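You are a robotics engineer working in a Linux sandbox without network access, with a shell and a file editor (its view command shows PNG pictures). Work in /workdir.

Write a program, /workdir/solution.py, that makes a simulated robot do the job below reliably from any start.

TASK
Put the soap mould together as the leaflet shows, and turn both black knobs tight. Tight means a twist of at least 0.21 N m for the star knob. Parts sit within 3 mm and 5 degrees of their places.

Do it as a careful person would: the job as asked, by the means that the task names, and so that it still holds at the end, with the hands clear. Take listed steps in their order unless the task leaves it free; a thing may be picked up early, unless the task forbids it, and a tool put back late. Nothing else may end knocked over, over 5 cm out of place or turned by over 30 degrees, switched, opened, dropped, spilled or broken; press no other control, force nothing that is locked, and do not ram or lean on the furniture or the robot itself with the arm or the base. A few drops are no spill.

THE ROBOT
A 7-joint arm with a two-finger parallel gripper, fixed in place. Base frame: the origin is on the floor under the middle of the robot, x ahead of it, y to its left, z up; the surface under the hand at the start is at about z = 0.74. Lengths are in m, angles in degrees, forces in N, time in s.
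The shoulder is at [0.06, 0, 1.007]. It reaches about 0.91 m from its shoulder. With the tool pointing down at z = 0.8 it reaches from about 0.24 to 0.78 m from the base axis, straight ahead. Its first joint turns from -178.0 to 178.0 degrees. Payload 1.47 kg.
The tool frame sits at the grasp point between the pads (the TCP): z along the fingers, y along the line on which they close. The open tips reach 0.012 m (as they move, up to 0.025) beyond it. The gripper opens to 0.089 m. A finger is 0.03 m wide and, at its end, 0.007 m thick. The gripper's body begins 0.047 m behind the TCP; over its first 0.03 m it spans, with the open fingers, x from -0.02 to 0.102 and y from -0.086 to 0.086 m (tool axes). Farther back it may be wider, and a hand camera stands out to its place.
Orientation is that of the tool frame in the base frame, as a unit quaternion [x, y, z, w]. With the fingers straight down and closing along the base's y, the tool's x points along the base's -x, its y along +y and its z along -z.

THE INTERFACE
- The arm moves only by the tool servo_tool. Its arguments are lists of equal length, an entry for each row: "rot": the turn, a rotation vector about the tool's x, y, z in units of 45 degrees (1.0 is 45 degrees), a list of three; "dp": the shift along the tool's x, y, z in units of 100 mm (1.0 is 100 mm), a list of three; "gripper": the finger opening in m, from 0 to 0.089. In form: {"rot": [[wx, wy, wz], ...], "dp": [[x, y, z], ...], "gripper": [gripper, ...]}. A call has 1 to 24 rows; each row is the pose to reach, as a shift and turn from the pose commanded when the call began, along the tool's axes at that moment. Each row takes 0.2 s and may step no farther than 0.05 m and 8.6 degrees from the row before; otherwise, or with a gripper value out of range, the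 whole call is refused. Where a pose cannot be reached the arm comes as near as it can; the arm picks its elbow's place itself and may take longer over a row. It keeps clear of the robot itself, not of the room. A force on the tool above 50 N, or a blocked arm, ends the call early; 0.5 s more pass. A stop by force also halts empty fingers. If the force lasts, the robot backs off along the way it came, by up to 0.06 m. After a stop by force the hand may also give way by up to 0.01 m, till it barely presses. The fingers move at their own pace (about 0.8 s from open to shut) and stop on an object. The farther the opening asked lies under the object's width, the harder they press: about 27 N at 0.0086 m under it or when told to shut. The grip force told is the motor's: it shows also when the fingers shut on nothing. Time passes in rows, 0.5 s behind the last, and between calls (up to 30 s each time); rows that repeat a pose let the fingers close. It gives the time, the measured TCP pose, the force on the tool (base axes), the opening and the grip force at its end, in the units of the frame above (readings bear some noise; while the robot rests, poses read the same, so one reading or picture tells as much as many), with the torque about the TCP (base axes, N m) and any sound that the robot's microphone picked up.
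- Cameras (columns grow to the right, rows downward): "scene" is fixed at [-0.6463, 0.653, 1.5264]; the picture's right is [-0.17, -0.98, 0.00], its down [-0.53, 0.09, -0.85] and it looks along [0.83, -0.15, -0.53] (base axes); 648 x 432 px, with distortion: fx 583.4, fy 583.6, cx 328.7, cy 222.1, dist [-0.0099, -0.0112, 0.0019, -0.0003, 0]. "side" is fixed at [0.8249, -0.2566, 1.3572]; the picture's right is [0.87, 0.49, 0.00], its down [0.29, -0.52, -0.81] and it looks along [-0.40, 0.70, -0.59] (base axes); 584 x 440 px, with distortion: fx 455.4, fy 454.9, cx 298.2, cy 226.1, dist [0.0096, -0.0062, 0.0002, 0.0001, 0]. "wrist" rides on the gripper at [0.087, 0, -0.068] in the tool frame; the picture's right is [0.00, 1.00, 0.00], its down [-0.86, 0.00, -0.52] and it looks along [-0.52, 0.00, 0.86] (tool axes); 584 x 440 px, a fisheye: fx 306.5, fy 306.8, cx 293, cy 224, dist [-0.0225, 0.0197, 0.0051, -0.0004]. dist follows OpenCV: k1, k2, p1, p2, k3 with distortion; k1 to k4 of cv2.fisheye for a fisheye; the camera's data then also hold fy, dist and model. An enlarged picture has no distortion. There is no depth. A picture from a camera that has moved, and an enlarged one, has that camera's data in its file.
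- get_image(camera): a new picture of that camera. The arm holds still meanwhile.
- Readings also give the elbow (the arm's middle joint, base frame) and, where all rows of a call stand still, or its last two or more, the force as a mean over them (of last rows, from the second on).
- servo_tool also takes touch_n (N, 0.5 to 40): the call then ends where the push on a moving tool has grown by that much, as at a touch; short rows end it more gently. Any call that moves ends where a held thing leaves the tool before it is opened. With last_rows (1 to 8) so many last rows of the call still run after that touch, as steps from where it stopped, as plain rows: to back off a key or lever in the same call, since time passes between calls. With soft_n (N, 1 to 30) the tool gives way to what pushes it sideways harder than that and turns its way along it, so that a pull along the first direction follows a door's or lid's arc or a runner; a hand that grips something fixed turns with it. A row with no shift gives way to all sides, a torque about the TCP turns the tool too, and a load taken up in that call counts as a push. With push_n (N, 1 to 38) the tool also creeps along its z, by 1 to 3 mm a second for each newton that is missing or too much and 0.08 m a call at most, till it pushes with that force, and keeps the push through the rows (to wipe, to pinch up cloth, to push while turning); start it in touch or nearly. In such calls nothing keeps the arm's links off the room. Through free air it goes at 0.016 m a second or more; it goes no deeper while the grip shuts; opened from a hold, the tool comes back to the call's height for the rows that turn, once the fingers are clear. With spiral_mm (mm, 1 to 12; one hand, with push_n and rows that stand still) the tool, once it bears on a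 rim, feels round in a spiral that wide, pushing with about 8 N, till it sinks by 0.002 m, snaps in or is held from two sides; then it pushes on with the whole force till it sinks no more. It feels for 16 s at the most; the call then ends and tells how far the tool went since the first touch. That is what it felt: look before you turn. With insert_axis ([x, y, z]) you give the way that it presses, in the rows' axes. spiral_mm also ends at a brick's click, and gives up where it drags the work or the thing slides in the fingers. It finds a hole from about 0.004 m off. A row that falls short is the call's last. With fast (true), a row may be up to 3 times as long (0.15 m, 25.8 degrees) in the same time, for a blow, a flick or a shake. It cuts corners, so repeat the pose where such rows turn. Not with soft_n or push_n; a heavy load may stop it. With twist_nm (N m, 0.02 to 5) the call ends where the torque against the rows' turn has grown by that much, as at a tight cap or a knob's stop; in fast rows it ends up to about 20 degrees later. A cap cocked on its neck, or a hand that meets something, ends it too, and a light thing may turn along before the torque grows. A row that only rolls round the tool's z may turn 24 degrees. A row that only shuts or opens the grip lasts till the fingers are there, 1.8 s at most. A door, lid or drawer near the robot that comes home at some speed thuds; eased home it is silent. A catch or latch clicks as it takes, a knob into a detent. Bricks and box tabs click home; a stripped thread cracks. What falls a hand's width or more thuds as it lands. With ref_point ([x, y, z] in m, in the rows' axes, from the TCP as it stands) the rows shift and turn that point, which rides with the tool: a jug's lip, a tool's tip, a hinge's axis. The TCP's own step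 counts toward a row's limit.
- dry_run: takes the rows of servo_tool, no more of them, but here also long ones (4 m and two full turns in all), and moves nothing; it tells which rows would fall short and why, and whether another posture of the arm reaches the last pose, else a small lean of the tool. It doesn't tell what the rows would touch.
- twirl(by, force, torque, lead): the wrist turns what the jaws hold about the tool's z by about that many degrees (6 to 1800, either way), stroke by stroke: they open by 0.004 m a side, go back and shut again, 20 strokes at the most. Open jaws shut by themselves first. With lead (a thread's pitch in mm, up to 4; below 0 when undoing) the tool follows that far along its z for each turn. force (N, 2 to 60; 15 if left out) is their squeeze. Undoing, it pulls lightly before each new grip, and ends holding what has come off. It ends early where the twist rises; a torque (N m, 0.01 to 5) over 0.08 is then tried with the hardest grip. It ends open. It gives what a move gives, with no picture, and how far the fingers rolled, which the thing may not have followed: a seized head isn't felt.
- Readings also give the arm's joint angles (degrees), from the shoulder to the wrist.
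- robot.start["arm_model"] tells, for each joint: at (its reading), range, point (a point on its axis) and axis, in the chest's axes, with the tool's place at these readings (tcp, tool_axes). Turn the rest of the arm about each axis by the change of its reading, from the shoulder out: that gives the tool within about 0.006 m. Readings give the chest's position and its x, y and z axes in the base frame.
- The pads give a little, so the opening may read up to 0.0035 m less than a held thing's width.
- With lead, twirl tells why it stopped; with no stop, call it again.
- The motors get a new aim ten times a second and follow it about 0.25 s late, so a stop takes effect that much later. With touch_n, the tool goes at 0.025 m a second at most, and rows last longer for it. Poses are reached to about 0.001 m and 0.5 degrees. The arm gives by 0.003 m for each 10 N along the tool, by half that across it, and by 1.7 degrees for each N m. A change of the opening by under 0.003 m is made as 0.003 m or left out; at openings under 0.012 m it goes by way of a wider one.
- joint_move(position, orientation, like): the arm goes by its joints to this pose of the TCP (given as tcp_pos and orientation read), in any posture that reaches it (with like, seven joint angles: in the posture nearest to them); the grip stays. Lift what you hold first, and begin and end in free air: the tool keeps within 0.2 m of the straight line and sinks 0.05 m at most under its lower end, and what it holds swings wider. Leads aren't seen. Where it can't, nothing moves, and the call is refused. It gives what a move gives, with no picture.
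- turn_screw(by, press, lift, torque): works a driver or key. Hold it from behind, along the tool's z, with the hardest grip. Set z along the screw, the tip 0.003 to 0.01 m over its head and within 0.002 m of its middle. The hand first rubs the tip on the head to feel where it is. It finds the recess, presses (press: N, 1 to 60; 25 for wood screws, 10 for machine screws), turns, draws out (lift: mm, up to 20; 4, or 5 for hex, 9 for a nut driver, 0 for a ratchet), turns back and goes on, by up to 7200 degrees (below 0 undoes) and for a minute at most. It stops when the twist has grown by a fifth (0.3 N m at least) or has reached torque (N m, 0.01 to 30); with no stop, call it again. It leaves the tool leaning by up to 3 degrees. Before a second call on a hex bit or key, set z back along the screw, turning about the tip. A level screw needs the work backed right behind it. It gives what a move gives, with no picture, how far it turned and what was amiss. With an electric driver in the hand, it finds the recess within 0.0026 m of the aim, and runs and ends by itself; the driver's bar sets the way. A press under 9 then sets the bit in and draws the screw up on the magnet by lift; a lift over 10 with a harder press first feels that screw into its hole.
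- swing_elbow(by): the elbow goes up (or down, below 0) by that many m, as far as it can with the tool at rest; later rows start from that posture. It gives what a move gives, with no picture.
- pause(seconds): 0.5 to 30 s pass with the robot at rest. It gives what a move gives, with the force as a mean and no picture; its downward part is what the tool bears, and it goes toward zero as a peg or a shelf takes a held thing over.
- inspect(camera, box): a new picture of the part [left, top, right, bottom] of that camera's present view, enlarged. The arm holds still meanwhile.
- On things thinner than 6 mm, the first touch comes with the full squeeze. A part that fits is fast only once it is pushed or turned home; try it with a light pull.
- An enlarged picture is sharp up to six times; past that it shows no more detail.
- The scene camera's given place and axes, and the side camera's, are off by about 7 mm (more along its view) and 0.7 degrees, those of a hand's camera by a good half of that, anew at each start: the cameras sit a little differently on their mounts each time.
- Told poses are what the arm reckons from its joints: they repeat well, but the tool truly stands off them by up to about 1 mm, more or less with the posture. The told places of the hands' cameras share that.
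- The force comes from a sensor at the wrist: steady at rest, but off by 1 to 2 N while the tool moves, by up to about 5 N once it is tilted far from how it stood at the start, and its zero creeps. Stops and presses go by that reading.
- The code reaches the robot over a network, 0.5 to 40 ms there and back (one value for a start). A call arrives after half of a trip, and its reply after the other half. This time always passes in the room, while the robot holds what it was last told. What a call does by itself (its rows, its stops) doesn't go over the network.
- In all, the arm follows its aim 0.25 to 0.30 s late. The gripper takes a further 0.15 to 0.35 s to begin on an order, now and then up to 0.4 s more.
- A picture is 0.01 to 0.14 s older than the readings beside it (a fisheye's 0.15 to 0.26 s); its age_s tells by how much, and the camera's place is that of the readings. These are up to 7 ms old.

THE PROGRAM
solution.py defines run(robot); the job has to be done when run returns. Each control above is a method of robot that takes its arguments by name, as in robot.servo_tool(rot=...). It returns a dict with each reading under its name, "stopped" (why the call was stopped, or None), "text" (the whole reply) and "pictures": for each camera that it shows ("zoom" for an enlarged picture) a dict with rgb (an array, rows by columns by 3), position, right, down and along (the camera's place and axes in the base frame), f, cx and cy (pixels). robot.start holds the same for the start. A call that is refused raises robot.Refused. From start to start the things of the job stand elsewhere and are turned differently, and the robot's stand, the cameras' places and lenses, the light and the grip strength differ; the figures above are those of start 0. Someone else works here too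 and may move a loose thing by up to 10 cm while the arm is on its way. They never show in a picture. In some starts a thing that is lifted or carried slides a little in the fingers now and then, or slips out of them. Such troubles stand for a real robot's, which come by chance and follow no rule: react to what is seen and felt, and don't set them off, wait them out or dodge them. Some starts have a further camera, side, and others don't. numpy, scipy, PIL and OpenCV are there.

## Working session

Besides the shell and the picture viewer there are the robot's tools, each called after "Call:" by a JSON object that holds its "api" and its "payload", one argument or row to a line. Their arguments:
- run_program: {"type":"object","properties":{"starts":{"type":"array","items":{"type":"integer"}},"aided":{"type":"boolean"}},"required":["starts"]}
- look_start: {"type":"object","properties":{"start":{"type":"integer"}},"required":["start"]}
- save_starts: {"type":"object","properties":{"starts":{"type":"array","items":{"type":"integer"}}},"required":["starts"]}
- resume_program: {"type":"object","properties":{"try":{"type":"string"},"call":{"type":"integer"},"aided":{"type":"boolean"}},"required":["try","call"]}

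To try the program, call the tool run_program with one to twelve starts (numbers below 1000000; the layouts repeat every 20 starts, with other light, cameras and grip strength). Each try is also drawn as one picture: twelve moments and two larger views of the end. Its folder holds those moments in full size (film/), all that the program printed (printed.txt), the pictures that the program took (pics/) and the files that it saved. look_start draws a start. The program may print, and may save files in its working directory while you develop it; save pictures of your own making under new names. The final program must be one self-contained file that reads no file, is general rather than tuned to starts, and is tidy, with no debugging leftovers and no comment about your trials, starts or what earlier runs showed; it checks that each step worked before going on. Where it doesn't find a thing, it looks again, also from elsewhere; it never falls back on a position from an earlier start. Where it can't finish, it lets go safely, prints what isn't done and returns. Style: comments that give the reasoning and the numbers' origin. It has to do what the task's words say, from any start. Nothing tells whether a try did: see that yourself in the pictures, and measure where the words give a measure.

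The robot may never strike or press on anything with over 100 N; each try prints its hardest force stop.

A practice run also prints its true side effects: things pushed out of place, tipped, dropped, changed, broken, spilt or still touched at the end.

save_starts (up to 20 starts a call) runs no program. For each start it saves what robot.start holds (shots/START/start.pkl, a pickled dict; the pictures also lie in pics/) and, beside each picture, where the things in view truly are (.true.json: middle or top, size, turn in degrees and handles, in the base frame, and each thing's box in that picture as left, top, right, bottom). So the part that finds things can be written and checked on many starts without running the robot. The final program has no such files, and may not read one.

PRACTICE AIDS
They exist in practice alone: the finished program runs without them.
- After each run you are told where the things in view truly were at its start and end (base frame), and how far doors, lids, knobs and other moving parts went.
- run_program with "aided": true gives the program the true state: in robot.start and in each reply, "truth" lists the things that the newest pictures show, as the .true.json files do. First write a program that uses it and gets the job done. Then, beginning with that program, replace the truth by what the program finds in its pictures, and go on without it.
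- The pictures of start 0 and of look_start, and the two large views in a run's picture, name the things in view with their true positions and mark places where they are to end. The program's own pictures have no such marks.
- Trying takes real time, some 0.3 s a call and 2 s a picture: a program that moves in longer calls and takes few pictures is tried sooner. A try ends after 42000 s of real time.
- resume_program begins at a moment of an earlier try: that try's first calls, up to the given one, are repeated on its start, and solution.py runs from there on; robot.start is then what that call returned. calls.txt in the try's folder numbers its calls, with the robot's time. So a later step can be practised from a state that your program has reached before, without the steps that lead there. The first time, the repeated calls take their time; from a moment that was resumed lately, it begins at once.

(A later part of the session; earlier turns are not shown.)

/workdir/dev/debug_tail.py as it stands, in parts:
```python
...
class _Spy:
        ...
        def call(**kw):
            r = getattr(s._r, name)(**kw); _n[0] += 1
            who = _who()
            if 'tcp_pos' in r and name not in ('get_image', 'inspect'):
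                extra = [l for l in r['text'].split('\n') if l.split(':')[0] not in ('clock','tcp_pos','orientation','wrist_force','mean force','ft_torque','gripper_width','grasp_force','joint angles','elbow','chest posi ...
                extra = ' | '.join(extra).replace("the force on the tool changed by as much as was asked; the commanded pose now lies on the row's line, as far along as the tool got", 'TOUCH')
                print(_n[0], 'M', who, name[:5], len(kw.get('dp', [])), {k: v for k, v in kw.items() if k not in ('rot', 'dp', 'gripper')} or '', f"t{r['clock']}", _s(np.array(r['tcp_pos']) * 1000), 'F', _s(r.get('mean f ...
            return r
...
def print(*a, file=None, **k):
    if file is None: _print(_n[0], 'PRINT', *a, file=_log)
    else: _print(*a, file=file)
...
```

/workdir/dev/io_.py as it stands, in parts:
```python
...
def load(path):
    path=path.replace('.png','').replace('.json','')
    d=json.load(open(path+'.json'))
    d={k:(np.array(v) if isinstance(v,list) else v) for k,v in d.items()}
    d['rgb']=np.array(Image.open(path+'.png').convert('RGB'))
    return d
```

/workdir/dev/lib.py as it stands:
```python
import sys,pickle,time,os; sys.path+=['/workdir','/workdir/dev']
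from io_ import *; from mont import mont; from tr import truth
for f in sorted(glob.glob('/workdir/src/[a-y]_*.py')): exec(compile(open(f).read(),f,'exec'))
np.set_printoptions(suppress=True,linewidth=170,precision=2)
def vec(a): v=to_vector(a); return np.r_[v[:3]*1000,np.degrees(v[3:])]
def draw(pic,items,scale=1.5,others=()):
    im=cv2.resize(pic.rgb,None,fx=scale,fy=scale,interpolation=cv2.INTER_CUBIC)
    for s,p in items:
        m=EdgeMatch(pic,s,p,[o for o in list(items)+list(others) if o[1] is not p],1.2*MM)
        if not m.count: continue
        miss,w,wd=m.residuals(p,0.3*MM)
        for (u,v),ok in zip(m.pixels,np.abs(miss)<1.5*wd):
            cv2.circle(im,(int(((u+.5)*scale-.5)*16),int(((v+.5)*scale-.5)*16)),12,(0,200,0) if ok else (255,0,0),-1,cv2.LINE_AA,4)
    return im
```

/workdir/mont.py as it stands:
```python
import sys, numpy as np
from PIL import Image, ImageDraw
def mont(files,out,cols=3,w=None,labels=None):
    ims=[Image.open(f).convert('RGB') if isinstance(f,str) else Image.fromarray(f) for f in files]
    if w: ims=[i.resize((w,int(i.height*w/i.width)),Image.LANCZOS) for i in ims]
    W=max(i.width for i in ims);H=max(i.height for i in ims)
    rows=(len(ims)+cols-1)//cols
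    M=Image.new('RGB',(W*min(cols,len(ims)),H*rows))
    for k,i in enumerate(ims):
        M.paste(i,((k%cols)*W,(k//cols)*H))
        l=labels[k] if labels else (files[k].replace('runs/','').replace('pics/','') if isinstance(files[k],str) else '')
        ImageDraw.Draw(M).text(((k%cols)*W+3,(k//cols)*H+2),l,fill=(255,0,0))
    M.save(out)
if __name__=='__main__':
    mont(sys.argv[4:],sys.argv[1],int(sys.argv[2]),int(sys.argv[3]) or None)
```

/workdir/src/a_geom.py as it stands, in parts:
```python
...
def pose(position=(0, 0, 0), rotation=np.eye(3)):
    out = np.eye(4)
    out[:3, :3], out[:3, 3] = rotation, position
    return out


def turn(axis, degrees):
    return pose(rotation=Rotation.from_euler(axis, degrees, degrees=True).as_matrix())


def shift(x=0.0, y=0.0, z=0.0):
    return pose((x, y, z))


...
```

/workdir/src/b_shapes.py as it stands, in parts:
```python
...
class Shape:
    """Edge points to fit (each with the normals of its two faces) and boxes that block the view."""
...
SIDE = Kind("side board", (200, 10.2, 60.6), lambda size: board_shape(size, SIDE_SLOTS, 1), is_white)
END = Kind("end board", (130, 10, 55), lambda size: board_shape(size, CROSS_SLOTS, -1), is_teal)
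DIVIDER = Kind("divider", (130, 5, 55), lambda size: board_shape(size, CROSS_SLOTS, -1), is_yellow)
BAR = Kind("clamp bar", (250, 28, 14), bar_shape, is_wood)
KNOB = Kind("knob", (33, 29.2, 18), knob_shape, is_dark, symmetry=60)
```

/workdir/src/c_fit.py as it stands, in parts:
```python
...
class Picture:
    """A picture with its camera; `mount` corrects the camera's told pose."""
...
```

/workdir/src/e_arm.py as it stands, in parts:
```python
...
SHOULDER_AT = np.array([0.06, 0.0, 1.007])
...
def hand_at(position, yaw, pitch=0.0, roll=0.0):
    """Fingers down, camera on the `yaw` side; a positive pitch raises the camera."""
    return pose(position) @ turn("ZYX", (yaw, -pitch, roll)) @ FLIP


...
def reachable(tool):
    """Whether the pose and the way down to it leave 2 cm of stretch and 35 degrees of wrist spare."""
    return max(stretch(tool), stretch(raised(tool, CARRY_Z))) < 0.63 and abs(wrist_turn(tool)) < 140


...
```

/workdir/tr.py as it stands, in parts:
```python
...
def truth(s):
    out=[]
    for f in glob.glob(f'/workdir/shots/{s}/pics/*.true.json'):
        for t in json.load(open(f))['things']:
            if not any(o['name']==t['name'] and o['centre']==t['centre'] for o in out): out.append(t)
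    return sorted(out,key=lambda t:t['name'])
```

View /workdir/runs/009_start2/film.png

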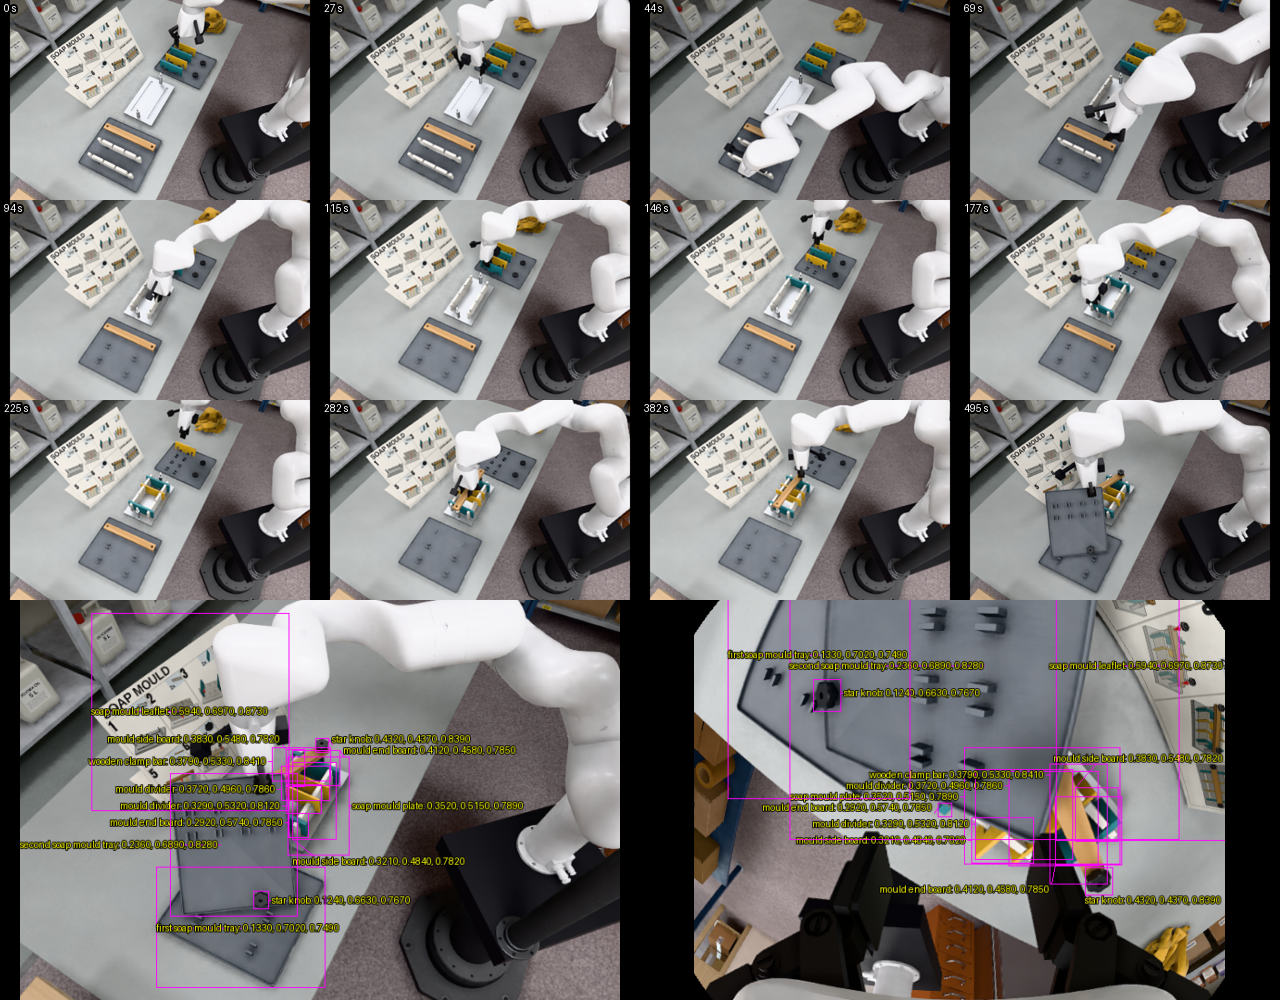

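```bash
cd /workdir && cut -c1-330 runs/009_start2/log.txt | sed -n '151,400p' | grep -v '^\(clock\|tcp_pos\|orientation\|wrist_force\|gripper_w\|grasp_f\|joint\|elbow\|chest\|ft_tor\)' | grep -v 'M take servo [2357] '
```

```text
130 PRINT PUT divider [ 0.2  0.3 -0.7]
131 M put servo 5  t211.9 [371.7 495.9 815.0] F [-1.8 -2.5 4.8] Tz-0.01 w4.8 g26.1 j7:32 
131 PRINT PRESS divider [ 0.3 -0.  -0.7] [-1.8 -2.5  4.8]
132 M put servo 1  t212.7 [371.7 495.9 815.0] F [-0.2 0.0 -0.3] Tz-0.01 w4.8 g26.2 j7:32 
133 M put servo 3  t214.2 [371.7 495.9 815.0] F [-0.2 -0.2 -0.5] Tz-0.01 w10.8 g0.1 j7:32 
134 M put servo 7  t216.2 [372.0 495.2 865.0] F [-0.3 -0.6 -0.6] Tz0.0 w10.8 g0.1 j7:30 
135 M put servo 5  t217.7 [371.3 496.3 905.1] F [-0.4 -0.5 -0.5] Tz-0.01 w59.5 g0.1 j7:28 
136   fit put divider 0.97 n132 d [-0.0 -0.1 -0.5 -0.1 -0.1 0.0] @ [371.7 494.9 784.2] -134.2
137 M search<take servo 13  t220.9 [548.0 323.5 1018.4] F [-0.3 -0.5 -0.3] Tz0.02 w59.5 g0.0 j7:3 
138   find search<take divider 0.70 n156[629.6 242.5 772.6]43/0
139 M take servo 11  t224.6 [630.0 243.2 882.4] F [-0.2 -0.2 -0.9] Tz0.0 w28.8 g0.1 j7:-6 
140   fit take divider 0.70 n153 d [-3.4 -1.0 0.1 -0.4 -0.0 -0.0] @ [627.8 239.5 772.6] 42.7
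142   fit take divider 0.62 n153 d [-0.8 -0.1 0.1 0.2 -0.0 -0.0] @ [627.2 238.8 772.7] 42.7
143 M take servo 8 {'touch_n': 6} t228.3 [626.8 239.4 802.4] F [0.0 -0.2 -0.4] Tz0.01 w28.8 g0.1 j7:-4 
146   fit held<take divider 0.53 n93 d [-0.1 -0.7 -0.6 0.1 -0.1 -0.3] @ [627.3 238.8 771.6] 42.5
148   fit held<take divider 0.55 n94 d [-0.4 -0.8 -0.3 0.1 0.4 -0.3] @ [627.8 238.2 797.1] 42.5
149 M put servo 19  t237.4 [332.9 535.1 925.2] F [-0.3 -0.1 -0.8] Tz0.0 w4.8 g26.5 j7:32 
150   fit held<put divider 0.61 n90 d [-0.1 0.1 -1.5 0.0 -0.2 -0.1] @ [333.2 534.5 893.5] 45.6
150   fit put plate 0.92 n399 d [0.5 0.0 0.0 -0.0 0.0 -0.1] @ [351.5 514.5 757.2] 135.7
151 M put servo 5  t239.0 [332.1 535.2 884.0] F [0.1 -0.2 -0.8] Tz0.0 w4.8 g26.9 j7:33 
152   fit held<put divider 0.61 n94 d [-1.2 -0.1 0.6 -0.0 1.7 0.0] @ [331.6 533.4 852.7] 45.7
152   fit put plate 0.88 n375 d [-0.4 0.4 0.0 -0.0 -0.0 0.0] @ [351.5 513.9 757.2] 135.7
153 M put servo 3  t240.2 [331.4 534.4 875.1] F [-0.2 0.1 -1.1] Tz0.0 w4.8 g26.5 j7:34 
154 M put servo 24 {'touch_n': 6} t245.6 [332.3 535.0 843.0] F [-0.4 -1.3 4.3] Tz0.0 w4.8 g25.8 j7:35 
155 M put servo 17 {'touch_n': 6} t246.8 [332.3 535.2 842.2] F [0.2 -0.2 -0.5] Tz0.0 w4.8 g26.7 j7:35 stopped in row 4: TOUCH
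155 PRINT PUT divider [  2.1  -0.2 -26.1]
156 M put servo 6  t248.6 [332.2 534.7 842.3] F [0.0 -0.6 4.0] Tz0.02 w4.8 g26.4 j7:35 
156 PRINT PRESS divider [  1.6   0.1 -26.2] [ 0.  -0.6  4. ]
157 M put servo 1  t249.3 [332.1 534.5 842.5] F [0.1 0.0 -0.1] Tz0.01 w4.8 g26.6 j7:35 
158 M put servo 3  t251.1 [332.0 534.5 842.5] F [0.1 -0.2 -0.5] Tz0.01 w10.8 g0.1 j7:35 
159 M put servo 7  t253.0 [331.5 534.0 892.9] F [-0.2 -0.3 -0.7] Tz0.0 w10.8 g0.0 j7:33 
160 M put servo 5  t254.6 [331.6 533.8 932.6] F [-0.0 -0.4 -0.6] Tz0.0 w59.5 g0.0 j7:32 
161   fit put divider 0.56 n132 d [-0.5 -0.2 0.4 0.0 -0.1 -0.1] @ [331.9 533.7 785.2] -134.4
162 M search<take servo 16  t258.4 [86.1 583.9 1017.7] F [0.3 -0.2 -0.6] Tz0.05 w59.5 g0.0 j7:6 
163   find search<take clamp bar 0.97 n319[185.8 654.6 758.5]48/5
164 M take servo 14  t262.6 [203.6 676.7 859.7] F [-0.2 0.0 -0.7] Tz0.01 w51.6 g0.0 j7:47 
165   fit take clamp bar 0.98 n224 d [0.8 -0.4 0.5 3.0 -0.3 -0.1] @ [186.6 655.0 759.0] 47.8
167   fit take clamp bar 0.98 n224 d [-1.1 0.3 -0.2 1.5 0.2 0.1] @ [185.6 654.3 758.8] 47.9
168 M take servo 9 {'touch_n': 6} t266.6 [203.9 674.9 779.9] F [0.1 0.0 -0.5] Tz-0.01 w51.6 g0.0 j7:49 
171   fit held<take clamp bar 0.94 n133 d [-0.5 -0.7 -0.8 0.0 0.0 -0.3] @ [186.4 653.5 758.8] 47.7
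173   fit held<take clamp bar 0.94 n133 d [-0.5 -0.7 -0.9 0.0 0.1 -0.3] @ [186.0 653.1 783.2] 47.7
174 M put servo 20  t275.9 [330.1 533.5 924.7] F [0.4 -0.1 -1.4] Tz0.0 w28.1 g27.6 j7:-53 
175   fit held<put clamp bar 0.94 n133 d [0.1 0.1 -0.0 -0.0 -0.0 0.0] @ [350.6 514.3 902.7] 135.9
175   fit put plate 0.93 n109 d [0.9 -0.6 0.1 0.0 0.0 0.0] @ [351.3 515.0 757.3] 135.7
176 M put servo 5  t277.5 [330.5 533.9 880.2] F [0.2 -0.1 -1.3] Tz-0.01 w28.1 g28.0 j7:-52 
177   fit held<put clamp bar 0.94 n134 d [0.1 0.1 0.2 0.0 0.1 -0.0] @ [350.5 514.9 858.4] 135.8
177   fit put plate 0.91 n99 d [-0.5 0.1 0.3 0.0 0.0 -0.1] @ [351.6 514.7 757.6] 135.6
178 M put servo 3  t278.7 [331.2 533.8 872.2] F [0.4 -0.1 -1.6] Tz-0.01 w28.1 g27.9 j7:-52 
179 M put servo 22 {'touch_n': 6} t280.6 [331.1 534.2 868.3] F [-0.4 -0.2 0.0] Tz-0.01 w28.1 g27.7 j7:-51 stopped in row 7: TOUCH
179 PRINT PUT clamp bar [  2.7   0.3 -26.6]
180 M put servo 5  t282.2 [330.8 534.2 868.2] F [-0.3 -1.0 3.6] Tz-0.01 w28.1 g27.7 j7:-51 
180 PRINT PRESS clamp bar [  3.    0.1 -26.4] [-0.3 -1.   3.6]
181 M put servo 1  t282.9 [331.2 533.2 868.2] F [0.2 0.3 -0.6] Tz0.0 w28.1 g27.4 j7:-52 
182 M put servo 3  t284.3 [331.3 533.3 868.3] F [0.2 0.0 -0.7] Tz0.0 w34.1 g0.1 j7:-52 
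183 M put servo 7  t286.2 [330.6 532.9 918.3] F [0.2 -0.5 -0.8] Tz-0.01 w34.1 g0.0 j7:-53 
184 M put servo 5  t287.8 [331.2 533.3 958.4] F [0.1 -0.2 -0.7] Tz-0.01 w60.0 g0.0 j7:-54 
185   fit put clamp bar 0.53 n201 d [1.7 -0.9 0.3 0.0 -0.1 -0.7] @ [351.1 516.4 820.1] 135.0
186 M search<take servo 21  t292.6 [548.4 324.5 1019.6] F [-0.1 -0.2 -0.1] Tz-0.03 w60.0 g0.1 j7:-12 
187   find search<take knob 0.79 n160[432.4 242.6 753.8]43/0 0.61 n160[524.2 298.7 753.8]59/0 0.60 n160[636.9 251.0 753.9]57/0 0.56 n160[602.2 292.3 753.9]57/0
188 M take servo 11  t296.0 [433.1 242.3 853.8] F [0.6 -0.1 -1.1] Tz0.01 w53.3 g0.0 j7:4 
190   fit take knob 0.94 n160 d [0.0 -2.2 1.0 0.0 -0.0 -0.5] @ [433.9 241.0 754.8] 42.7
193   fit take knob 0.94 n160 d [-0.1 0.2 0.3 0.0 -0.1 0.1] @ [433.8 241.1 755.1] 42.8
194 M take servo 8 {'touch_n': 6} t299.8 [434.0 241.1 775.2] F [0.2 -0.2 -0.4] Tz0.0 w53.3 g0.1 j7:15 
198   fit held<take knob 0.93 n146 d [-0.5 -0.7 -0.9 0.0 0.0 -0.0] @ [434.5 240.1 754.5] 42.8
201   fit held<take knob 0.86 n146 d [-0.6 -0.7 -0.9 0.0 -0.1 -0.0] @ [434.0 240.0 779.0] 42.8
202 M put servo 16  t308.6 [430.7 436.5 925.1] F [0.2 0.1 -0.6] Tz-0.02 w31.9 g27.7 j7:-6 
204   fit held<put knob 0.76 n146 d [-0.2 0.0 -0.2 0.0 0.0 0.0] @ [431.2 435.7 904.2] 75.7
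204   fit put plate 0.84 n132 d [0.4 -0.5 0.2 -0.0 -0.0 -0.2] @ [351.6 515.3 757.7] 135.5
205 M put servo 5  t310.2 [430.6 437.6 881.9] F [0.1 0.2 -0.9] Tz0.0 w31.9 g27.8 j7:-4 
207   fit held<put knob 0.83 n146 d [0.0 0.0 -0.0 0.0 0.1 0.0] @ [431.0 436.7 860.7] 75.7
207   fit put plate 0.95 n87 d [-0.4 0.2 0.2 -0.0 0.0 0.0] @ [351.8 514.9 757.9] 135.5
208 M put servo 3  t311.4 [430.9 437.6 873.7] F [0.1 -0.0 -0.9] Tz-0.01 w31.9 g28.0 j7:-3 
209 M put servo 13 {'touch_n': 6} t313.5 [431.7 436.6 864.6] F [0.4 0.2 -0.7] Tz-0.01 w31.9 g27.6 j7:-3 stopped in row 8: TOUCH
209 PRINT PUT knob [-0.5  0.6 -7.7]
210 M put servo 6  t315.2 [431.7 436.6 864.6] F [-1.2 -2.1 4.9] Tz-0.01 w31.9 g28.4 j7:-3 
210 PRINT PRESS knob [-0.5  0.6 -7.7] [-1.2 -2.1  4.9]
211 M put servo 1  t316.0 [431.7 436.6 864.6] F [0.3 0.5 -0.4] Tz-0.01 w31.9 g28.2 j7:-3 
212 M put twirl 0 {'by': 1800, 'force': 20, 'torque': 0.3, 'lead': 1.25} t382.3 [432.0 436.5 861.8] F [-0.2 -0.1 -0.7] Tz-0.01 w48.0 g0.0 j7:154 fingers rolled: 1080.0 | strokes: 7
212 PRINT clock: 382.3
mean force: [-0.23, -0.09, -0.7]
fingers rolled: 1080.0
strokes: 7
214 M put twirl 0 {'by': 1800, 'force': 20, 'torque': 0.3, 'lead': 1.25} t419.0 [432.0 436.5 861.5] F [-0.0 -0.2 -0.5] Tz-0.01 w48.0 g0.0 j7:25 fingers rolled: 225.0 | strokes: 4 | stopped: the twist at the wrist rose to the torque asked for
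214 PRINT clock: 419.0
mean force: [-0.03, -0.21, -0.46]
fingers rolled: 225.0
strokes: 4
stopped: the twist at the wrist rose to the torque asked for
216 M put servo 3  t420.3 [431.9 436.5 861.5] F [-0.1 -0.2 -0.5] Tz0.0 w35.3 g0.2 j7:25 
217 M put servo 7  t422.3 [431.7 436.4 911.7] F [-0.3 -0.3 -0.3] Tz-0.02 w35.3 g0.0 j7:24 
218 M put servo 5  t423.8 [431.7 436.8 951.4] F [-0.2 -0.1 -0.6] Tz-0.02 w60.0 g0.0 j7:24 
219   fit put knob 0.42 n160 d [0.2 1.0 0.3 -0.0 0.1 -0.1] @ [431.0 435.8 836.4] 135.4
220 M search<take servo 10  t426.4 [549.0 323.5 1019.4] F [-0.1 -0.3 -0.2] Tz0.0 w60.0 g0.0 j7:0 
221   find search<take knob 0.56 n160[601.8 291.6 754.0]59/0 0.53 n160[524.9 297.8 753.9]57/0 0.52 n160[529.5 368.0 753.7]50/0 0.49 n160[564.0 332.7 754.0]57/0
222 M take servo 14  t430.4 [601.8 292.2 853.4] F [0.1 0.1 -0.7] Tz-0.01 w53.3 g0.0 j7:34 
224   fit take knob 0.35 n160 d [1.8 -2.1 -0.2 -0.0 -0.0 -0.8] @ [604.5 292.0 753.8] 57.7
227   fit take knob 0.38 n160 d [1.2 -1.2 0.2 0.0 0.0 -0.2] @ [606.2 292.4 754.0] 57.6
228 M take servo 8 {'touch_n': 6} t434.2 [605.8 292.5 773.5] F [0.2 -0.2 -0.2] Tz-0.01 w53.3 g0.2 j7:35 
232   fit held<take knob 0.33 n110 d [1.6 0.0 -1.4 -0.0 0.8 0.0] @ [607.1 293.5 752.3] 57.4
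235   fit held<take knob 0.40 n110 d [1.7 0.0 -1.9 -0.0 0.1 -0.0] @ [607.1 294.5 777.3] 57.6
236 M put servo 24  t444.5 [273.8 592.4 925.1] F [-0.3 0.4 -4.6] Tz0.0 w26.4 g28.0 j7:5 
237 M put servo 3  t445.6 [273.6 592.2 925.3] F [-0.2 0.2 -4.6] Tz0.01 w26.4 g28.5 j7:5 
239   fit held<put knob 0.38 n108 d [-0.5 -0.2 -1.0 0.0 0.2 -0.0] @ [272.6 593.1 902.8] 135.5
239   fit put plate 0.13 n178 d [0.1 0.7 -0.0 0.0 -0.0 0.0] @ [351.2 514.5 757.8] 135.6
240 M put servo 5  t447.3 [274.4 594.9 902.3] F [-0.6 -4.2 19.3] Tz-0.06 w26.9 g27.8 j7:5 
242   fit held<put knob 0.40 n122 d [1.4 0.0 1.4 0.0 0.2 -0.0] @ [272.3 596.9 880.9] 135.3
242   fit put plate 0.15 n177 d [-0.4 -0.9 0.0 -0.0 -0.0 0.3] @ [352.1 514.8 757.9] 135.9
243 M put servo 4  t448.7 [277.0 597.1 900.5] F [-0.1 -8.8 47.7] Tz0.05 w26.9 g27.7 j7:4 stops so far: 1, the hardest at 50 N | stopped in row 4: the force on the tool passed its limit at 50 N (the readings are from after the stop); the commanded pose is now the measured one
244 M put servo 24 {'touch_n': 6} t450.5 [277.6 598.3 901.2] F [1.0 -2.0 -1.0] Tz0.03 w26.9 g27.7 j7:5 stops so far: 1, the hardest at 50 N | stopped in row 6: TOUCH
244 PRINT PUT knob [  8.6   1.6 -43.7]
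245 M put servo 6  t452.2 [277.5 598.2 901.0] F [1.8 -2.8 2.8] Tz0.05 w26.9 g27.9 j7:4 stops so far: 1, the hardest at 50 N
245 PRINT PRESS knob [  8.5   1.5 -43.5] [ 1.8 -2.8  2.8]
246 M put servo 1  t453.0 [277.0 597.4 901.3] F [1.8 -2.2 -0.6] Tz0.04 w26.9 g27.5 j7:4 stops so far: 1, the hardest at 50 N
247 M put twirl 0 {'by': 1800, 'force': 20, 'torque': 0.3, 'lead': 1.25} t489.0 [277.1 602.9 906.7] F [-0.3 0.1 -0.6] Tz0.0 w0.0 g22.8 j7:-6 stops so far: 1, the hardest at 50 N | fingers rolled: 170.0 | strokes: 2 | stopped: the grip shut on nothing
247 PRINT clock: 489.0
mean force: [-0.34, 0.07, -0.56]
stops so far: 1, the hardest at 50 N
fingers rolled: 170.0
strokes: 2
stopped: the grip shut on nothing
249 M put servo 3  t491.2 [277.1 602.9 906.7] F [-0.1 0.2 -0.5] Tz0.0 w34.8 g0.1 j7:-6 stops so far: 1, the hardest at 50 N
250 M put servo 7  t493.1 [276.9 602.6 956.2] F [0.0 0.1 -0.7] Tz0.0 w34.8 g0.0 j7:-7 stops so far: 1, the hardest at 50 N
251 M put servo 5  t494.7 [277.3 602.0 995.8] F [0.0 -0.1 -0.5] Tz0.01 w60.0 g0.1 j7:-8 stops so far: 1, the hardest at 50 N
252   fit put knob 0.28 n160 d [-0.3 -1.5 -0.5 0.1 -0.0 0.0] @ [273.0 593.6 835.8] 135.9
```

```bash
cd /workdir && ls runs/009_start2/pics | head -5 && python3 mont.py tmp/m.png 2 640 runs/009_start2/pics/138_wrist.png runs/009_start2/pics/221_wrist.png runs/009_start2/pics/213_wrist.png runs/009_start2/pics/207_zoom.png; cat runs/009_start2/calls.txt | sed -n '208,216p'; ls runs/009_start2
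```

```text
000_scene.json
000_scene.png
000_side.json
000_side.png
000_wrist.json
208 311.4 s servo_tool
209 313.5 s servo_tool
210 315.2 s servo_tool
211 316.0 s servo_tool
212 382.3 s twirl
213 382.3 s get_image
214 419.0 s twirl
215 419.0 s get_image
216 420.3 s servo_tool
calls.txt
film
film.png
fits.pkl
log.txt
pics
printed.txt
solution.pyTraceback (most recent call last):
  File "/workdir/mont.py", line 15, in <module>
    mont(sys.argv[4:],sys.argv[1],int(sys.argv[2]),int(sys.argv[3]) or None)
    ~~~~^^^^^^^^^^^^^^^^^^^^^^^^^^^^^^^^^^^^^^^^^^^^^^^^^^^^^^^^^^^^^^^^^^^^
  File "/workdir/mont.py", line 4, in mont
    ims=[Image.open(f).convert('RGB') if isinstance(f,str) else Image.fromarray(f) for f in files]
         ~~~~~~~~~~^^^
    fp = builtins.open(filename, "rb")
FileNotFoundError: [Errno 2] No such file or directory: 'runs/009_start2/pics/221_wrist.png'
```

View /workdir/tmp/m.png

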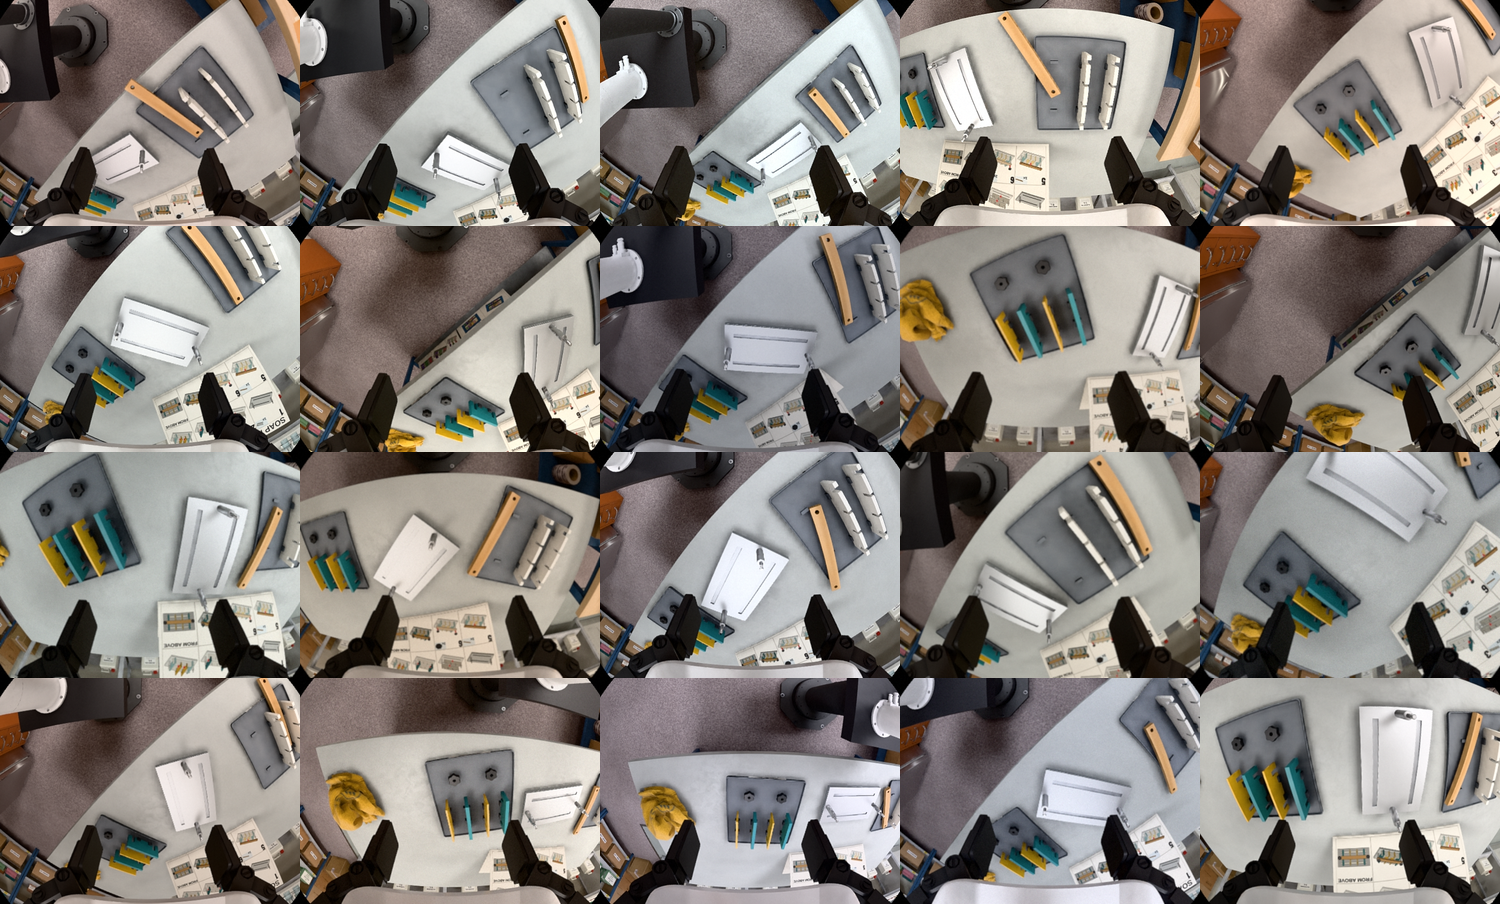

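```bash
cd /workdir && ls runs/009_start2/pics/*.png | xargs -n1 basename | tr '\n' ' '; du -sh runs/009_start2; df -h /workdir | tail -1
```

```text
000_scene.png 000_side.png 000_wrist.png 003_wrist.png 006_wrist.png 008_wrist.png 011_wrist.png 013_wrist.png 016_wrist.png 020_wrist.png 023_wrist.png 025_wrist.png 030_wrist.png 032_wrist.png 035_wrist.png 037_wrist.png 047_wrist.png 050_wrist.png 052_wrist.png 055_wrist.png 059_wrist.png 062_wrist.png 064_wrist.png 067_wrist.png 077_wrist.png 079_wrist.png 082_wrist.png 084_wrist.png 089_wrist.png 091_wrist.png 093_wrist.png 096_wrist.png 107_wrist.png 109_wrist.png 112_wrist.png 114_wrist.png 118_wrist.png 121_wrist.png 123_wrist.png 125_wrist.png 136_wrist.png 138_wrist.png 140_wrist.png 143_wrist.png 147_wrist.png 149_wrist.png 152_wrist.png 154_wrist.png 164_wrist.png 166_wrist.png 169_wrist.png 171_wrist.png 175_wrist.png 177_wrist.png 180_wrist.png 182_wrist.png 192_wrist.png 194_wrist.png 196_wrist.png 198_wrist.png 203_wrist.png 205_wrist.png 207_wrist.png 209_wrist.png 218_wrist.png 220_wrist.png 222_wrist.png 223_zoom.png 226_wrist.png 227_zoom.png 231_wrist.png 232_zoom.png 234_wrist.png 235_zoom.png 237_wrist.png 238_zoom.png 240_wrist.png 241_zoom.png 249_wrist.png 252_wrist.png 256_wrist.png 258_wrist.png 260_wrist.png 261_zoom.png 263_wrist.png 264_zoom.png 268_wrist.png 269_zoom.png 271_wrist.png 272_zoom.png 276_wrist.png 277_zoom.png 279_wrist.png 280_zoom.png 287_wrist.png 291_wrist.png 43M	runs/009_start2
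/dev/vda        252G  1.7G   80G   3% /
```

```bash
cd /workdir && cat dev/io_.py mont.py && cat > dev/show.py <<'EOF'
# usage: show.py RUN cols width call[:raw] ...   -> tmp/m.png  (fits drawn)
from lib import *
def rundir(r): return r if os.path.isdir(r) else glob.glob(f'/workdir/runs/{int(r):03d}_*')[0]
def picmap(run):
    calls=[int(l.split()[0]) for l in open(run+'/calls.txt') if l.split() and l.split()[-1] in('get_image','inspect')]
    files=sorted((f for f in glob.glob(run+'/pics/*.png') if not os.path.basename(f).startswith('000')),key=lambda f:int(os.path.basename(f).split('_')[0]))
    return dict(zip(calls,[f[:-4] for f in files]))
KINDS={k.name:k for k in list(globals().values()) if isinstance(k,Kind)}
def getpic(run,call,fits=None):
    fits=fits or pickle.load(open(run+'/fits.pkl','rb'))
    p=Picture(load(picmap(run)[call])); mine=[f for f in fits if f[0]==call]
    if mine:
        p.camera=mine[0][3]
        for boxes,q in mine[0][5]:
            s=Shape(); s.boxes=boxes; p.hidden_by.append((s,q)); p.tool=q
    return p,[(KINDS[f[1]],f[2]) for f in mine if f[1]]
if __name__=='__main__':
    run=rundir(sys.argv[1]); cols,w=int(sys.argv[2]),int(sys.argv[3]); ims=[]
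    for a in sys.argv[4:]:
        p,items=getpic(run,int(a.split(':')[0]))
        im=draw(p,[] if ':' in a else [(k.shape,q) for k,q in items],w/p.size[0]); cv2.putText(im,a,(5,20),0,0.6,(255,255,0),2); ims.append(im)
    mont(ims,'/workdir/tmp/m.png',cols,w)
EOF
python3 dev/show.py 9 2 700 138 221 213:raw 207
```

```text
import json, numpy as np, glob
from PIL import Image
def load(path):
    path=path.replace('.png','').replace('.json','')
    d=json.load(open(path+'.json'))
    d={k:(np.array(v) if isinstance(v,list) else v) for k,v in d.items()}
    d['rgb']=np.array(Image.open(path+'.png').convert('RGB'))
    return d
import sys, numpy as np
from PIL import Image, ImageDraw
def mont(files,out,cols=3,w=None,labels=None):
    ims=[Image.open(f).convert('RGB') if isinstance(f,str) else Image.fromarray(f) for f in files]
    if w: ims=[i.resize((w,int(i.height*w/i.width)),Image.LANCZOS) for i in ims]
    W=max(i.width for i in ims);H=max(i.height for i in ims)
    rows=(len(ims)+cols-1)//cols
    M=Image.new('RGB',(W*min(cols,len(ims)),H*rows))
    for k,i in enumerate(ims):
        M.paste(i,((k%cols)*W,(k//cols)*H))
        l=labels[k] if labels else (files[k].replace('runs/','').replace('pics/','') if isinstance(files[k],str) else '')
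        ImageDraw.Draw(M).text(((k%cols)*W+3,(k//cols)*H+2),l,fill=(255,0,0))
    M.save(out)
if __name__=='__main__':
    mont(sys.argv[4:],sys.argv[1],int(sys.argv[2]),int(sys.argv[3]) or None)
```

View /workdir/tmp/m.png

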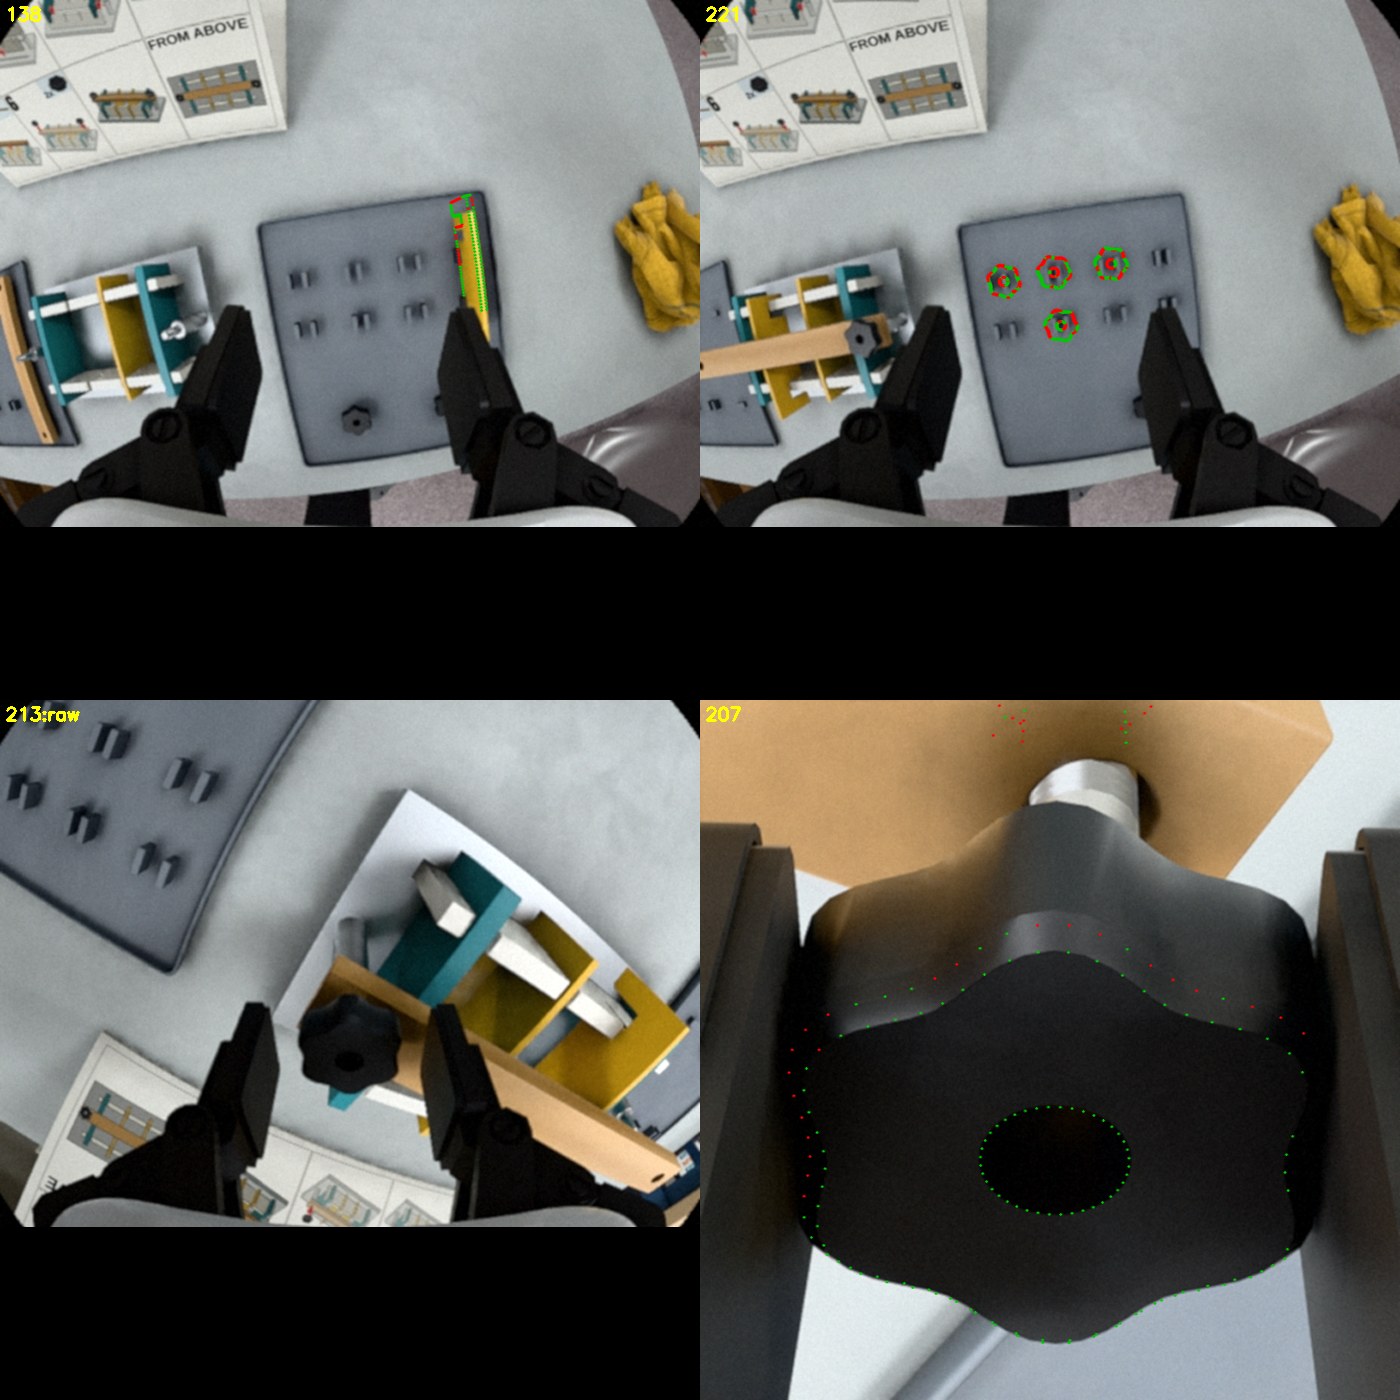

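```bash
cd /workdir
cat tr.py; cat > dev/t_reach.py <<'EOF'
from lib import *
names={'mould side board':SIDE,'mould end board':END,'mould divider':DIVIDER,'wooden clamp bar':BAR,'star knob':KNOB}
for s in range(20):
    T=truth(s); out=[]
    for t in T:
        k=names.get(t['name']); m=np.array(t.get('middle',[0,0,0]))
        if k: out.append(f"{k.name[0]}{np.linalg.norm((m-SHOULDER_AT)[:2])*100:.0f}")
        if t['name']=='soap mould plate': out.append(f"P{np.linalg.norm((m-SHOULDER_AT)[:2])*100:.0f}")
    print(s,*sorted(out))
EOF
python3 dev/t_reach.py; python3 -c "
import json;print(json.load(open('/workdir/shots/0/pics/000_wrist.true.json')) if 0 else '')"; ls shots/0 shots/0/* | head -20; head -c 700 $(find shots/0 -name '*wrist.true.json' | head -1)
```

```text
import json,glob,numpy as np
def truth(s):
    out=[]
    for f in glob.glob(f'/workdir/shots/{s}/pics/*.true.json'):
        for t in json.load(open(f))['things']:
            if not any(o['name']==t['name'] and o['centre']==t['centre'] for o in out): out.append(t)
    return sorted(out,key=lambda t:t['name'])
0 P6 c6 d6 d6 e6 e6 k6 k6 s6 s6
1 P6 c6 d6 d6 e6 e6 k6 k6 s6 s6
2 P6 c6 d6 d6 e6 e6 k6 k6 s6 s6
3 P6 c6 d6 d6 e6 e6 k6 k6 s6 s6
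4 P6 c6 d6 d6 e6 e6 k6 k6 s6 s6
5 P6 c6 d6 d6 e6 e6 k6 k6 s6 s6
6 P6 c6 d6 d6 e6 e6 k6 k6 s6 s6
7 P6 c6 d6 d6 e6 e6 k6 k6 s6 s6
8 P6 c6 d6 d6 e6 e6 k6 k6 s6 s6
9 P6 c6 d6 d6 e6 e6 k6 k6 s6 s6
10 P6 c6 d6 d6 e6 e6 k6 k6 s6 s6
11 P6 c6 d6 d6 e6 e6 k6 k6 s6 s6
12 P6 c6 d6 d6 e6 e6 k6 k6 s6 s6
13 P6 c6 d6 d6 e6 e6 k6 k6 s6 s6
14 P6 c6 d6 d6 e6 e6 k6 k6 s6 s6
15 P6 c6 d6 d6 e6 e6 k6 k6 s6 s6
16 P6 c6 d6 d6 e6 e6 k6 k6 s6 s6
17 P6 c6 d6 d6 e6 e6 k6 k6 s6 s6
18 P6 c6 d6 d6 e6 e6 k6 k6 s6 s6
19 P6 c6 d6 d6 e6 e6 k6 k6 s6 s6

shots/0/start.pkl

shots/0:
pics
start.pkl

shots/0/pics:
000_scene.json
000_scene.png
000_scene.true.json
000_side.json
000_side.png
000_side.true.json
000_wrist.json
000_wrist.png
000_wrist.true.json
{"time_s": 0.0, "things": [{"name": "soap mould plate", "centre": [0.4, 0.4, 0.789], "size": [0.25, 0.15, 0.099], "yaw": 126.0, "tilt": 0, "foot_top_z": [0.74, 0.839], "box": [370, -20, 615, 214]}, {"name": "mould side board", "centre": [0.143, 0.705, 0.775], "size": [0.2, 0.01, 0.061], "yaw": 49.0, "tilt": 0, "foot_top_z": [0.745, 0.806]}, {"name": "mould end board", "centre": [0.644, 0.305, 0.772], "size": [0.13, 0.01, 0.055], "yaw": 53.0, "tilt": 0, "foot_top_z": [0.745, 0.8], "box": [365, 246, 426, 298]}, {"name": "mould divider", "centre": [0.689, 0.271, 0.772], "size": [0.13, 0.005, 0.055], "yaw": 53.0, "tilt": 0, "foot_top_z": [0.745, 0.8], "box": [340, 271, 402, 329]}, {"name": "moul
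```

```bash
cd /workdir && cat > dev/t_reach.py <<'EOF'
from lib import *
names={'mould side board':SIDE,'mould end board':END,'mould divider':DIVIDER,'wooden clamp bar':BAR,'star knob':KNOB}
for s in range(20):
    T=truth(s); out=[]
    for t in T:
        k=names.get(t['name']); m=np.array(t['centre'])
        if k:
            P=pose(m)@turn('z',t['yaw']); best=99
            for spin in range(0,360,k.symmetry):
                for p in range(0,50,5):
                    if reachable(P@turn('z',spin)@hand_at((0,0,k.height/2-0.018),0,p)@shift(z=-.025)): best=min(best,p); break
            out.append(f"{k.name[0]}{np.linalg.norm((m-SHOULDER_AT)[:2])*100:.0f}"+(f"/{best}" if best else ''))
        if t['name']=='soap mould plate': out.append(f"P{np.linalg.norm((m-SHOULDER_AT)[:2])*100:.0f}")
    print(s,*sorted(out))
EOF
python3 dev/t_reach.py; python3 dev/show.py 9 3 520 29 53 77 86 127 177
```

```text
0 P52 c57 d68/5 d75/20 e66 e71/10 k56 k63 s67 s71/10
1 P58 c68 d62 d69/5 e59 e66 k51 k58 s61 s65
2 P59 c67 d58 d61 e57 e59 k44 k47 s71/10 s75/20
3 P43 c37 d54 d60 e51 e57 k42 k48 s52 s56
4 P52 c48 d61 d65 e59 e63 k48 k52 s56 s59
5 P56 c56 d61 d66 e59 e63 k48 k53 s60 s64
6 P59 c61 d71/10 d78/30 e68 e74/15 k59 k66 s65 s70/5
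7 P48 c57 d52 d57 e50 e54 k39 k44 s68 s73/20
8 P45 c46 d54 d63 e50 e58 k45 k54 s55 s59
9 P43 c54 d62 d70/5 e58 e66 k51 k59 s58 s63
10 P48 c51 d49 d57 e45 e53 k39 k47 s51 s55
11 P45 c42 d55 d62 e52 e59 k44 k51 s51 s57
12 P50 c61 d63 d70/5 e61 e66 k51 k58 s59 s63
13 P49 c66 d61 d65 e60 e63 k48 k52 s59 s63
14 P45 c47 d64 d70/5 e62 e67 k52 k57 s58 s63
15 P52 c66 d63 d70/5 e60 e66 k51 k59 s69/5 s74/15
16 P44 c56 d47 d54 e45 e50 k35 k42 s61 s67
17 P33 c40 d56 d63 e53 e60 k45 k52 s44 s48
18 P59 c73/10 d66 d69/5 e66 e67 k53 k56 s72/10 s75/20
19 P43 c47 d53 d59 e50 e56 k41 k47 s51 s55
```

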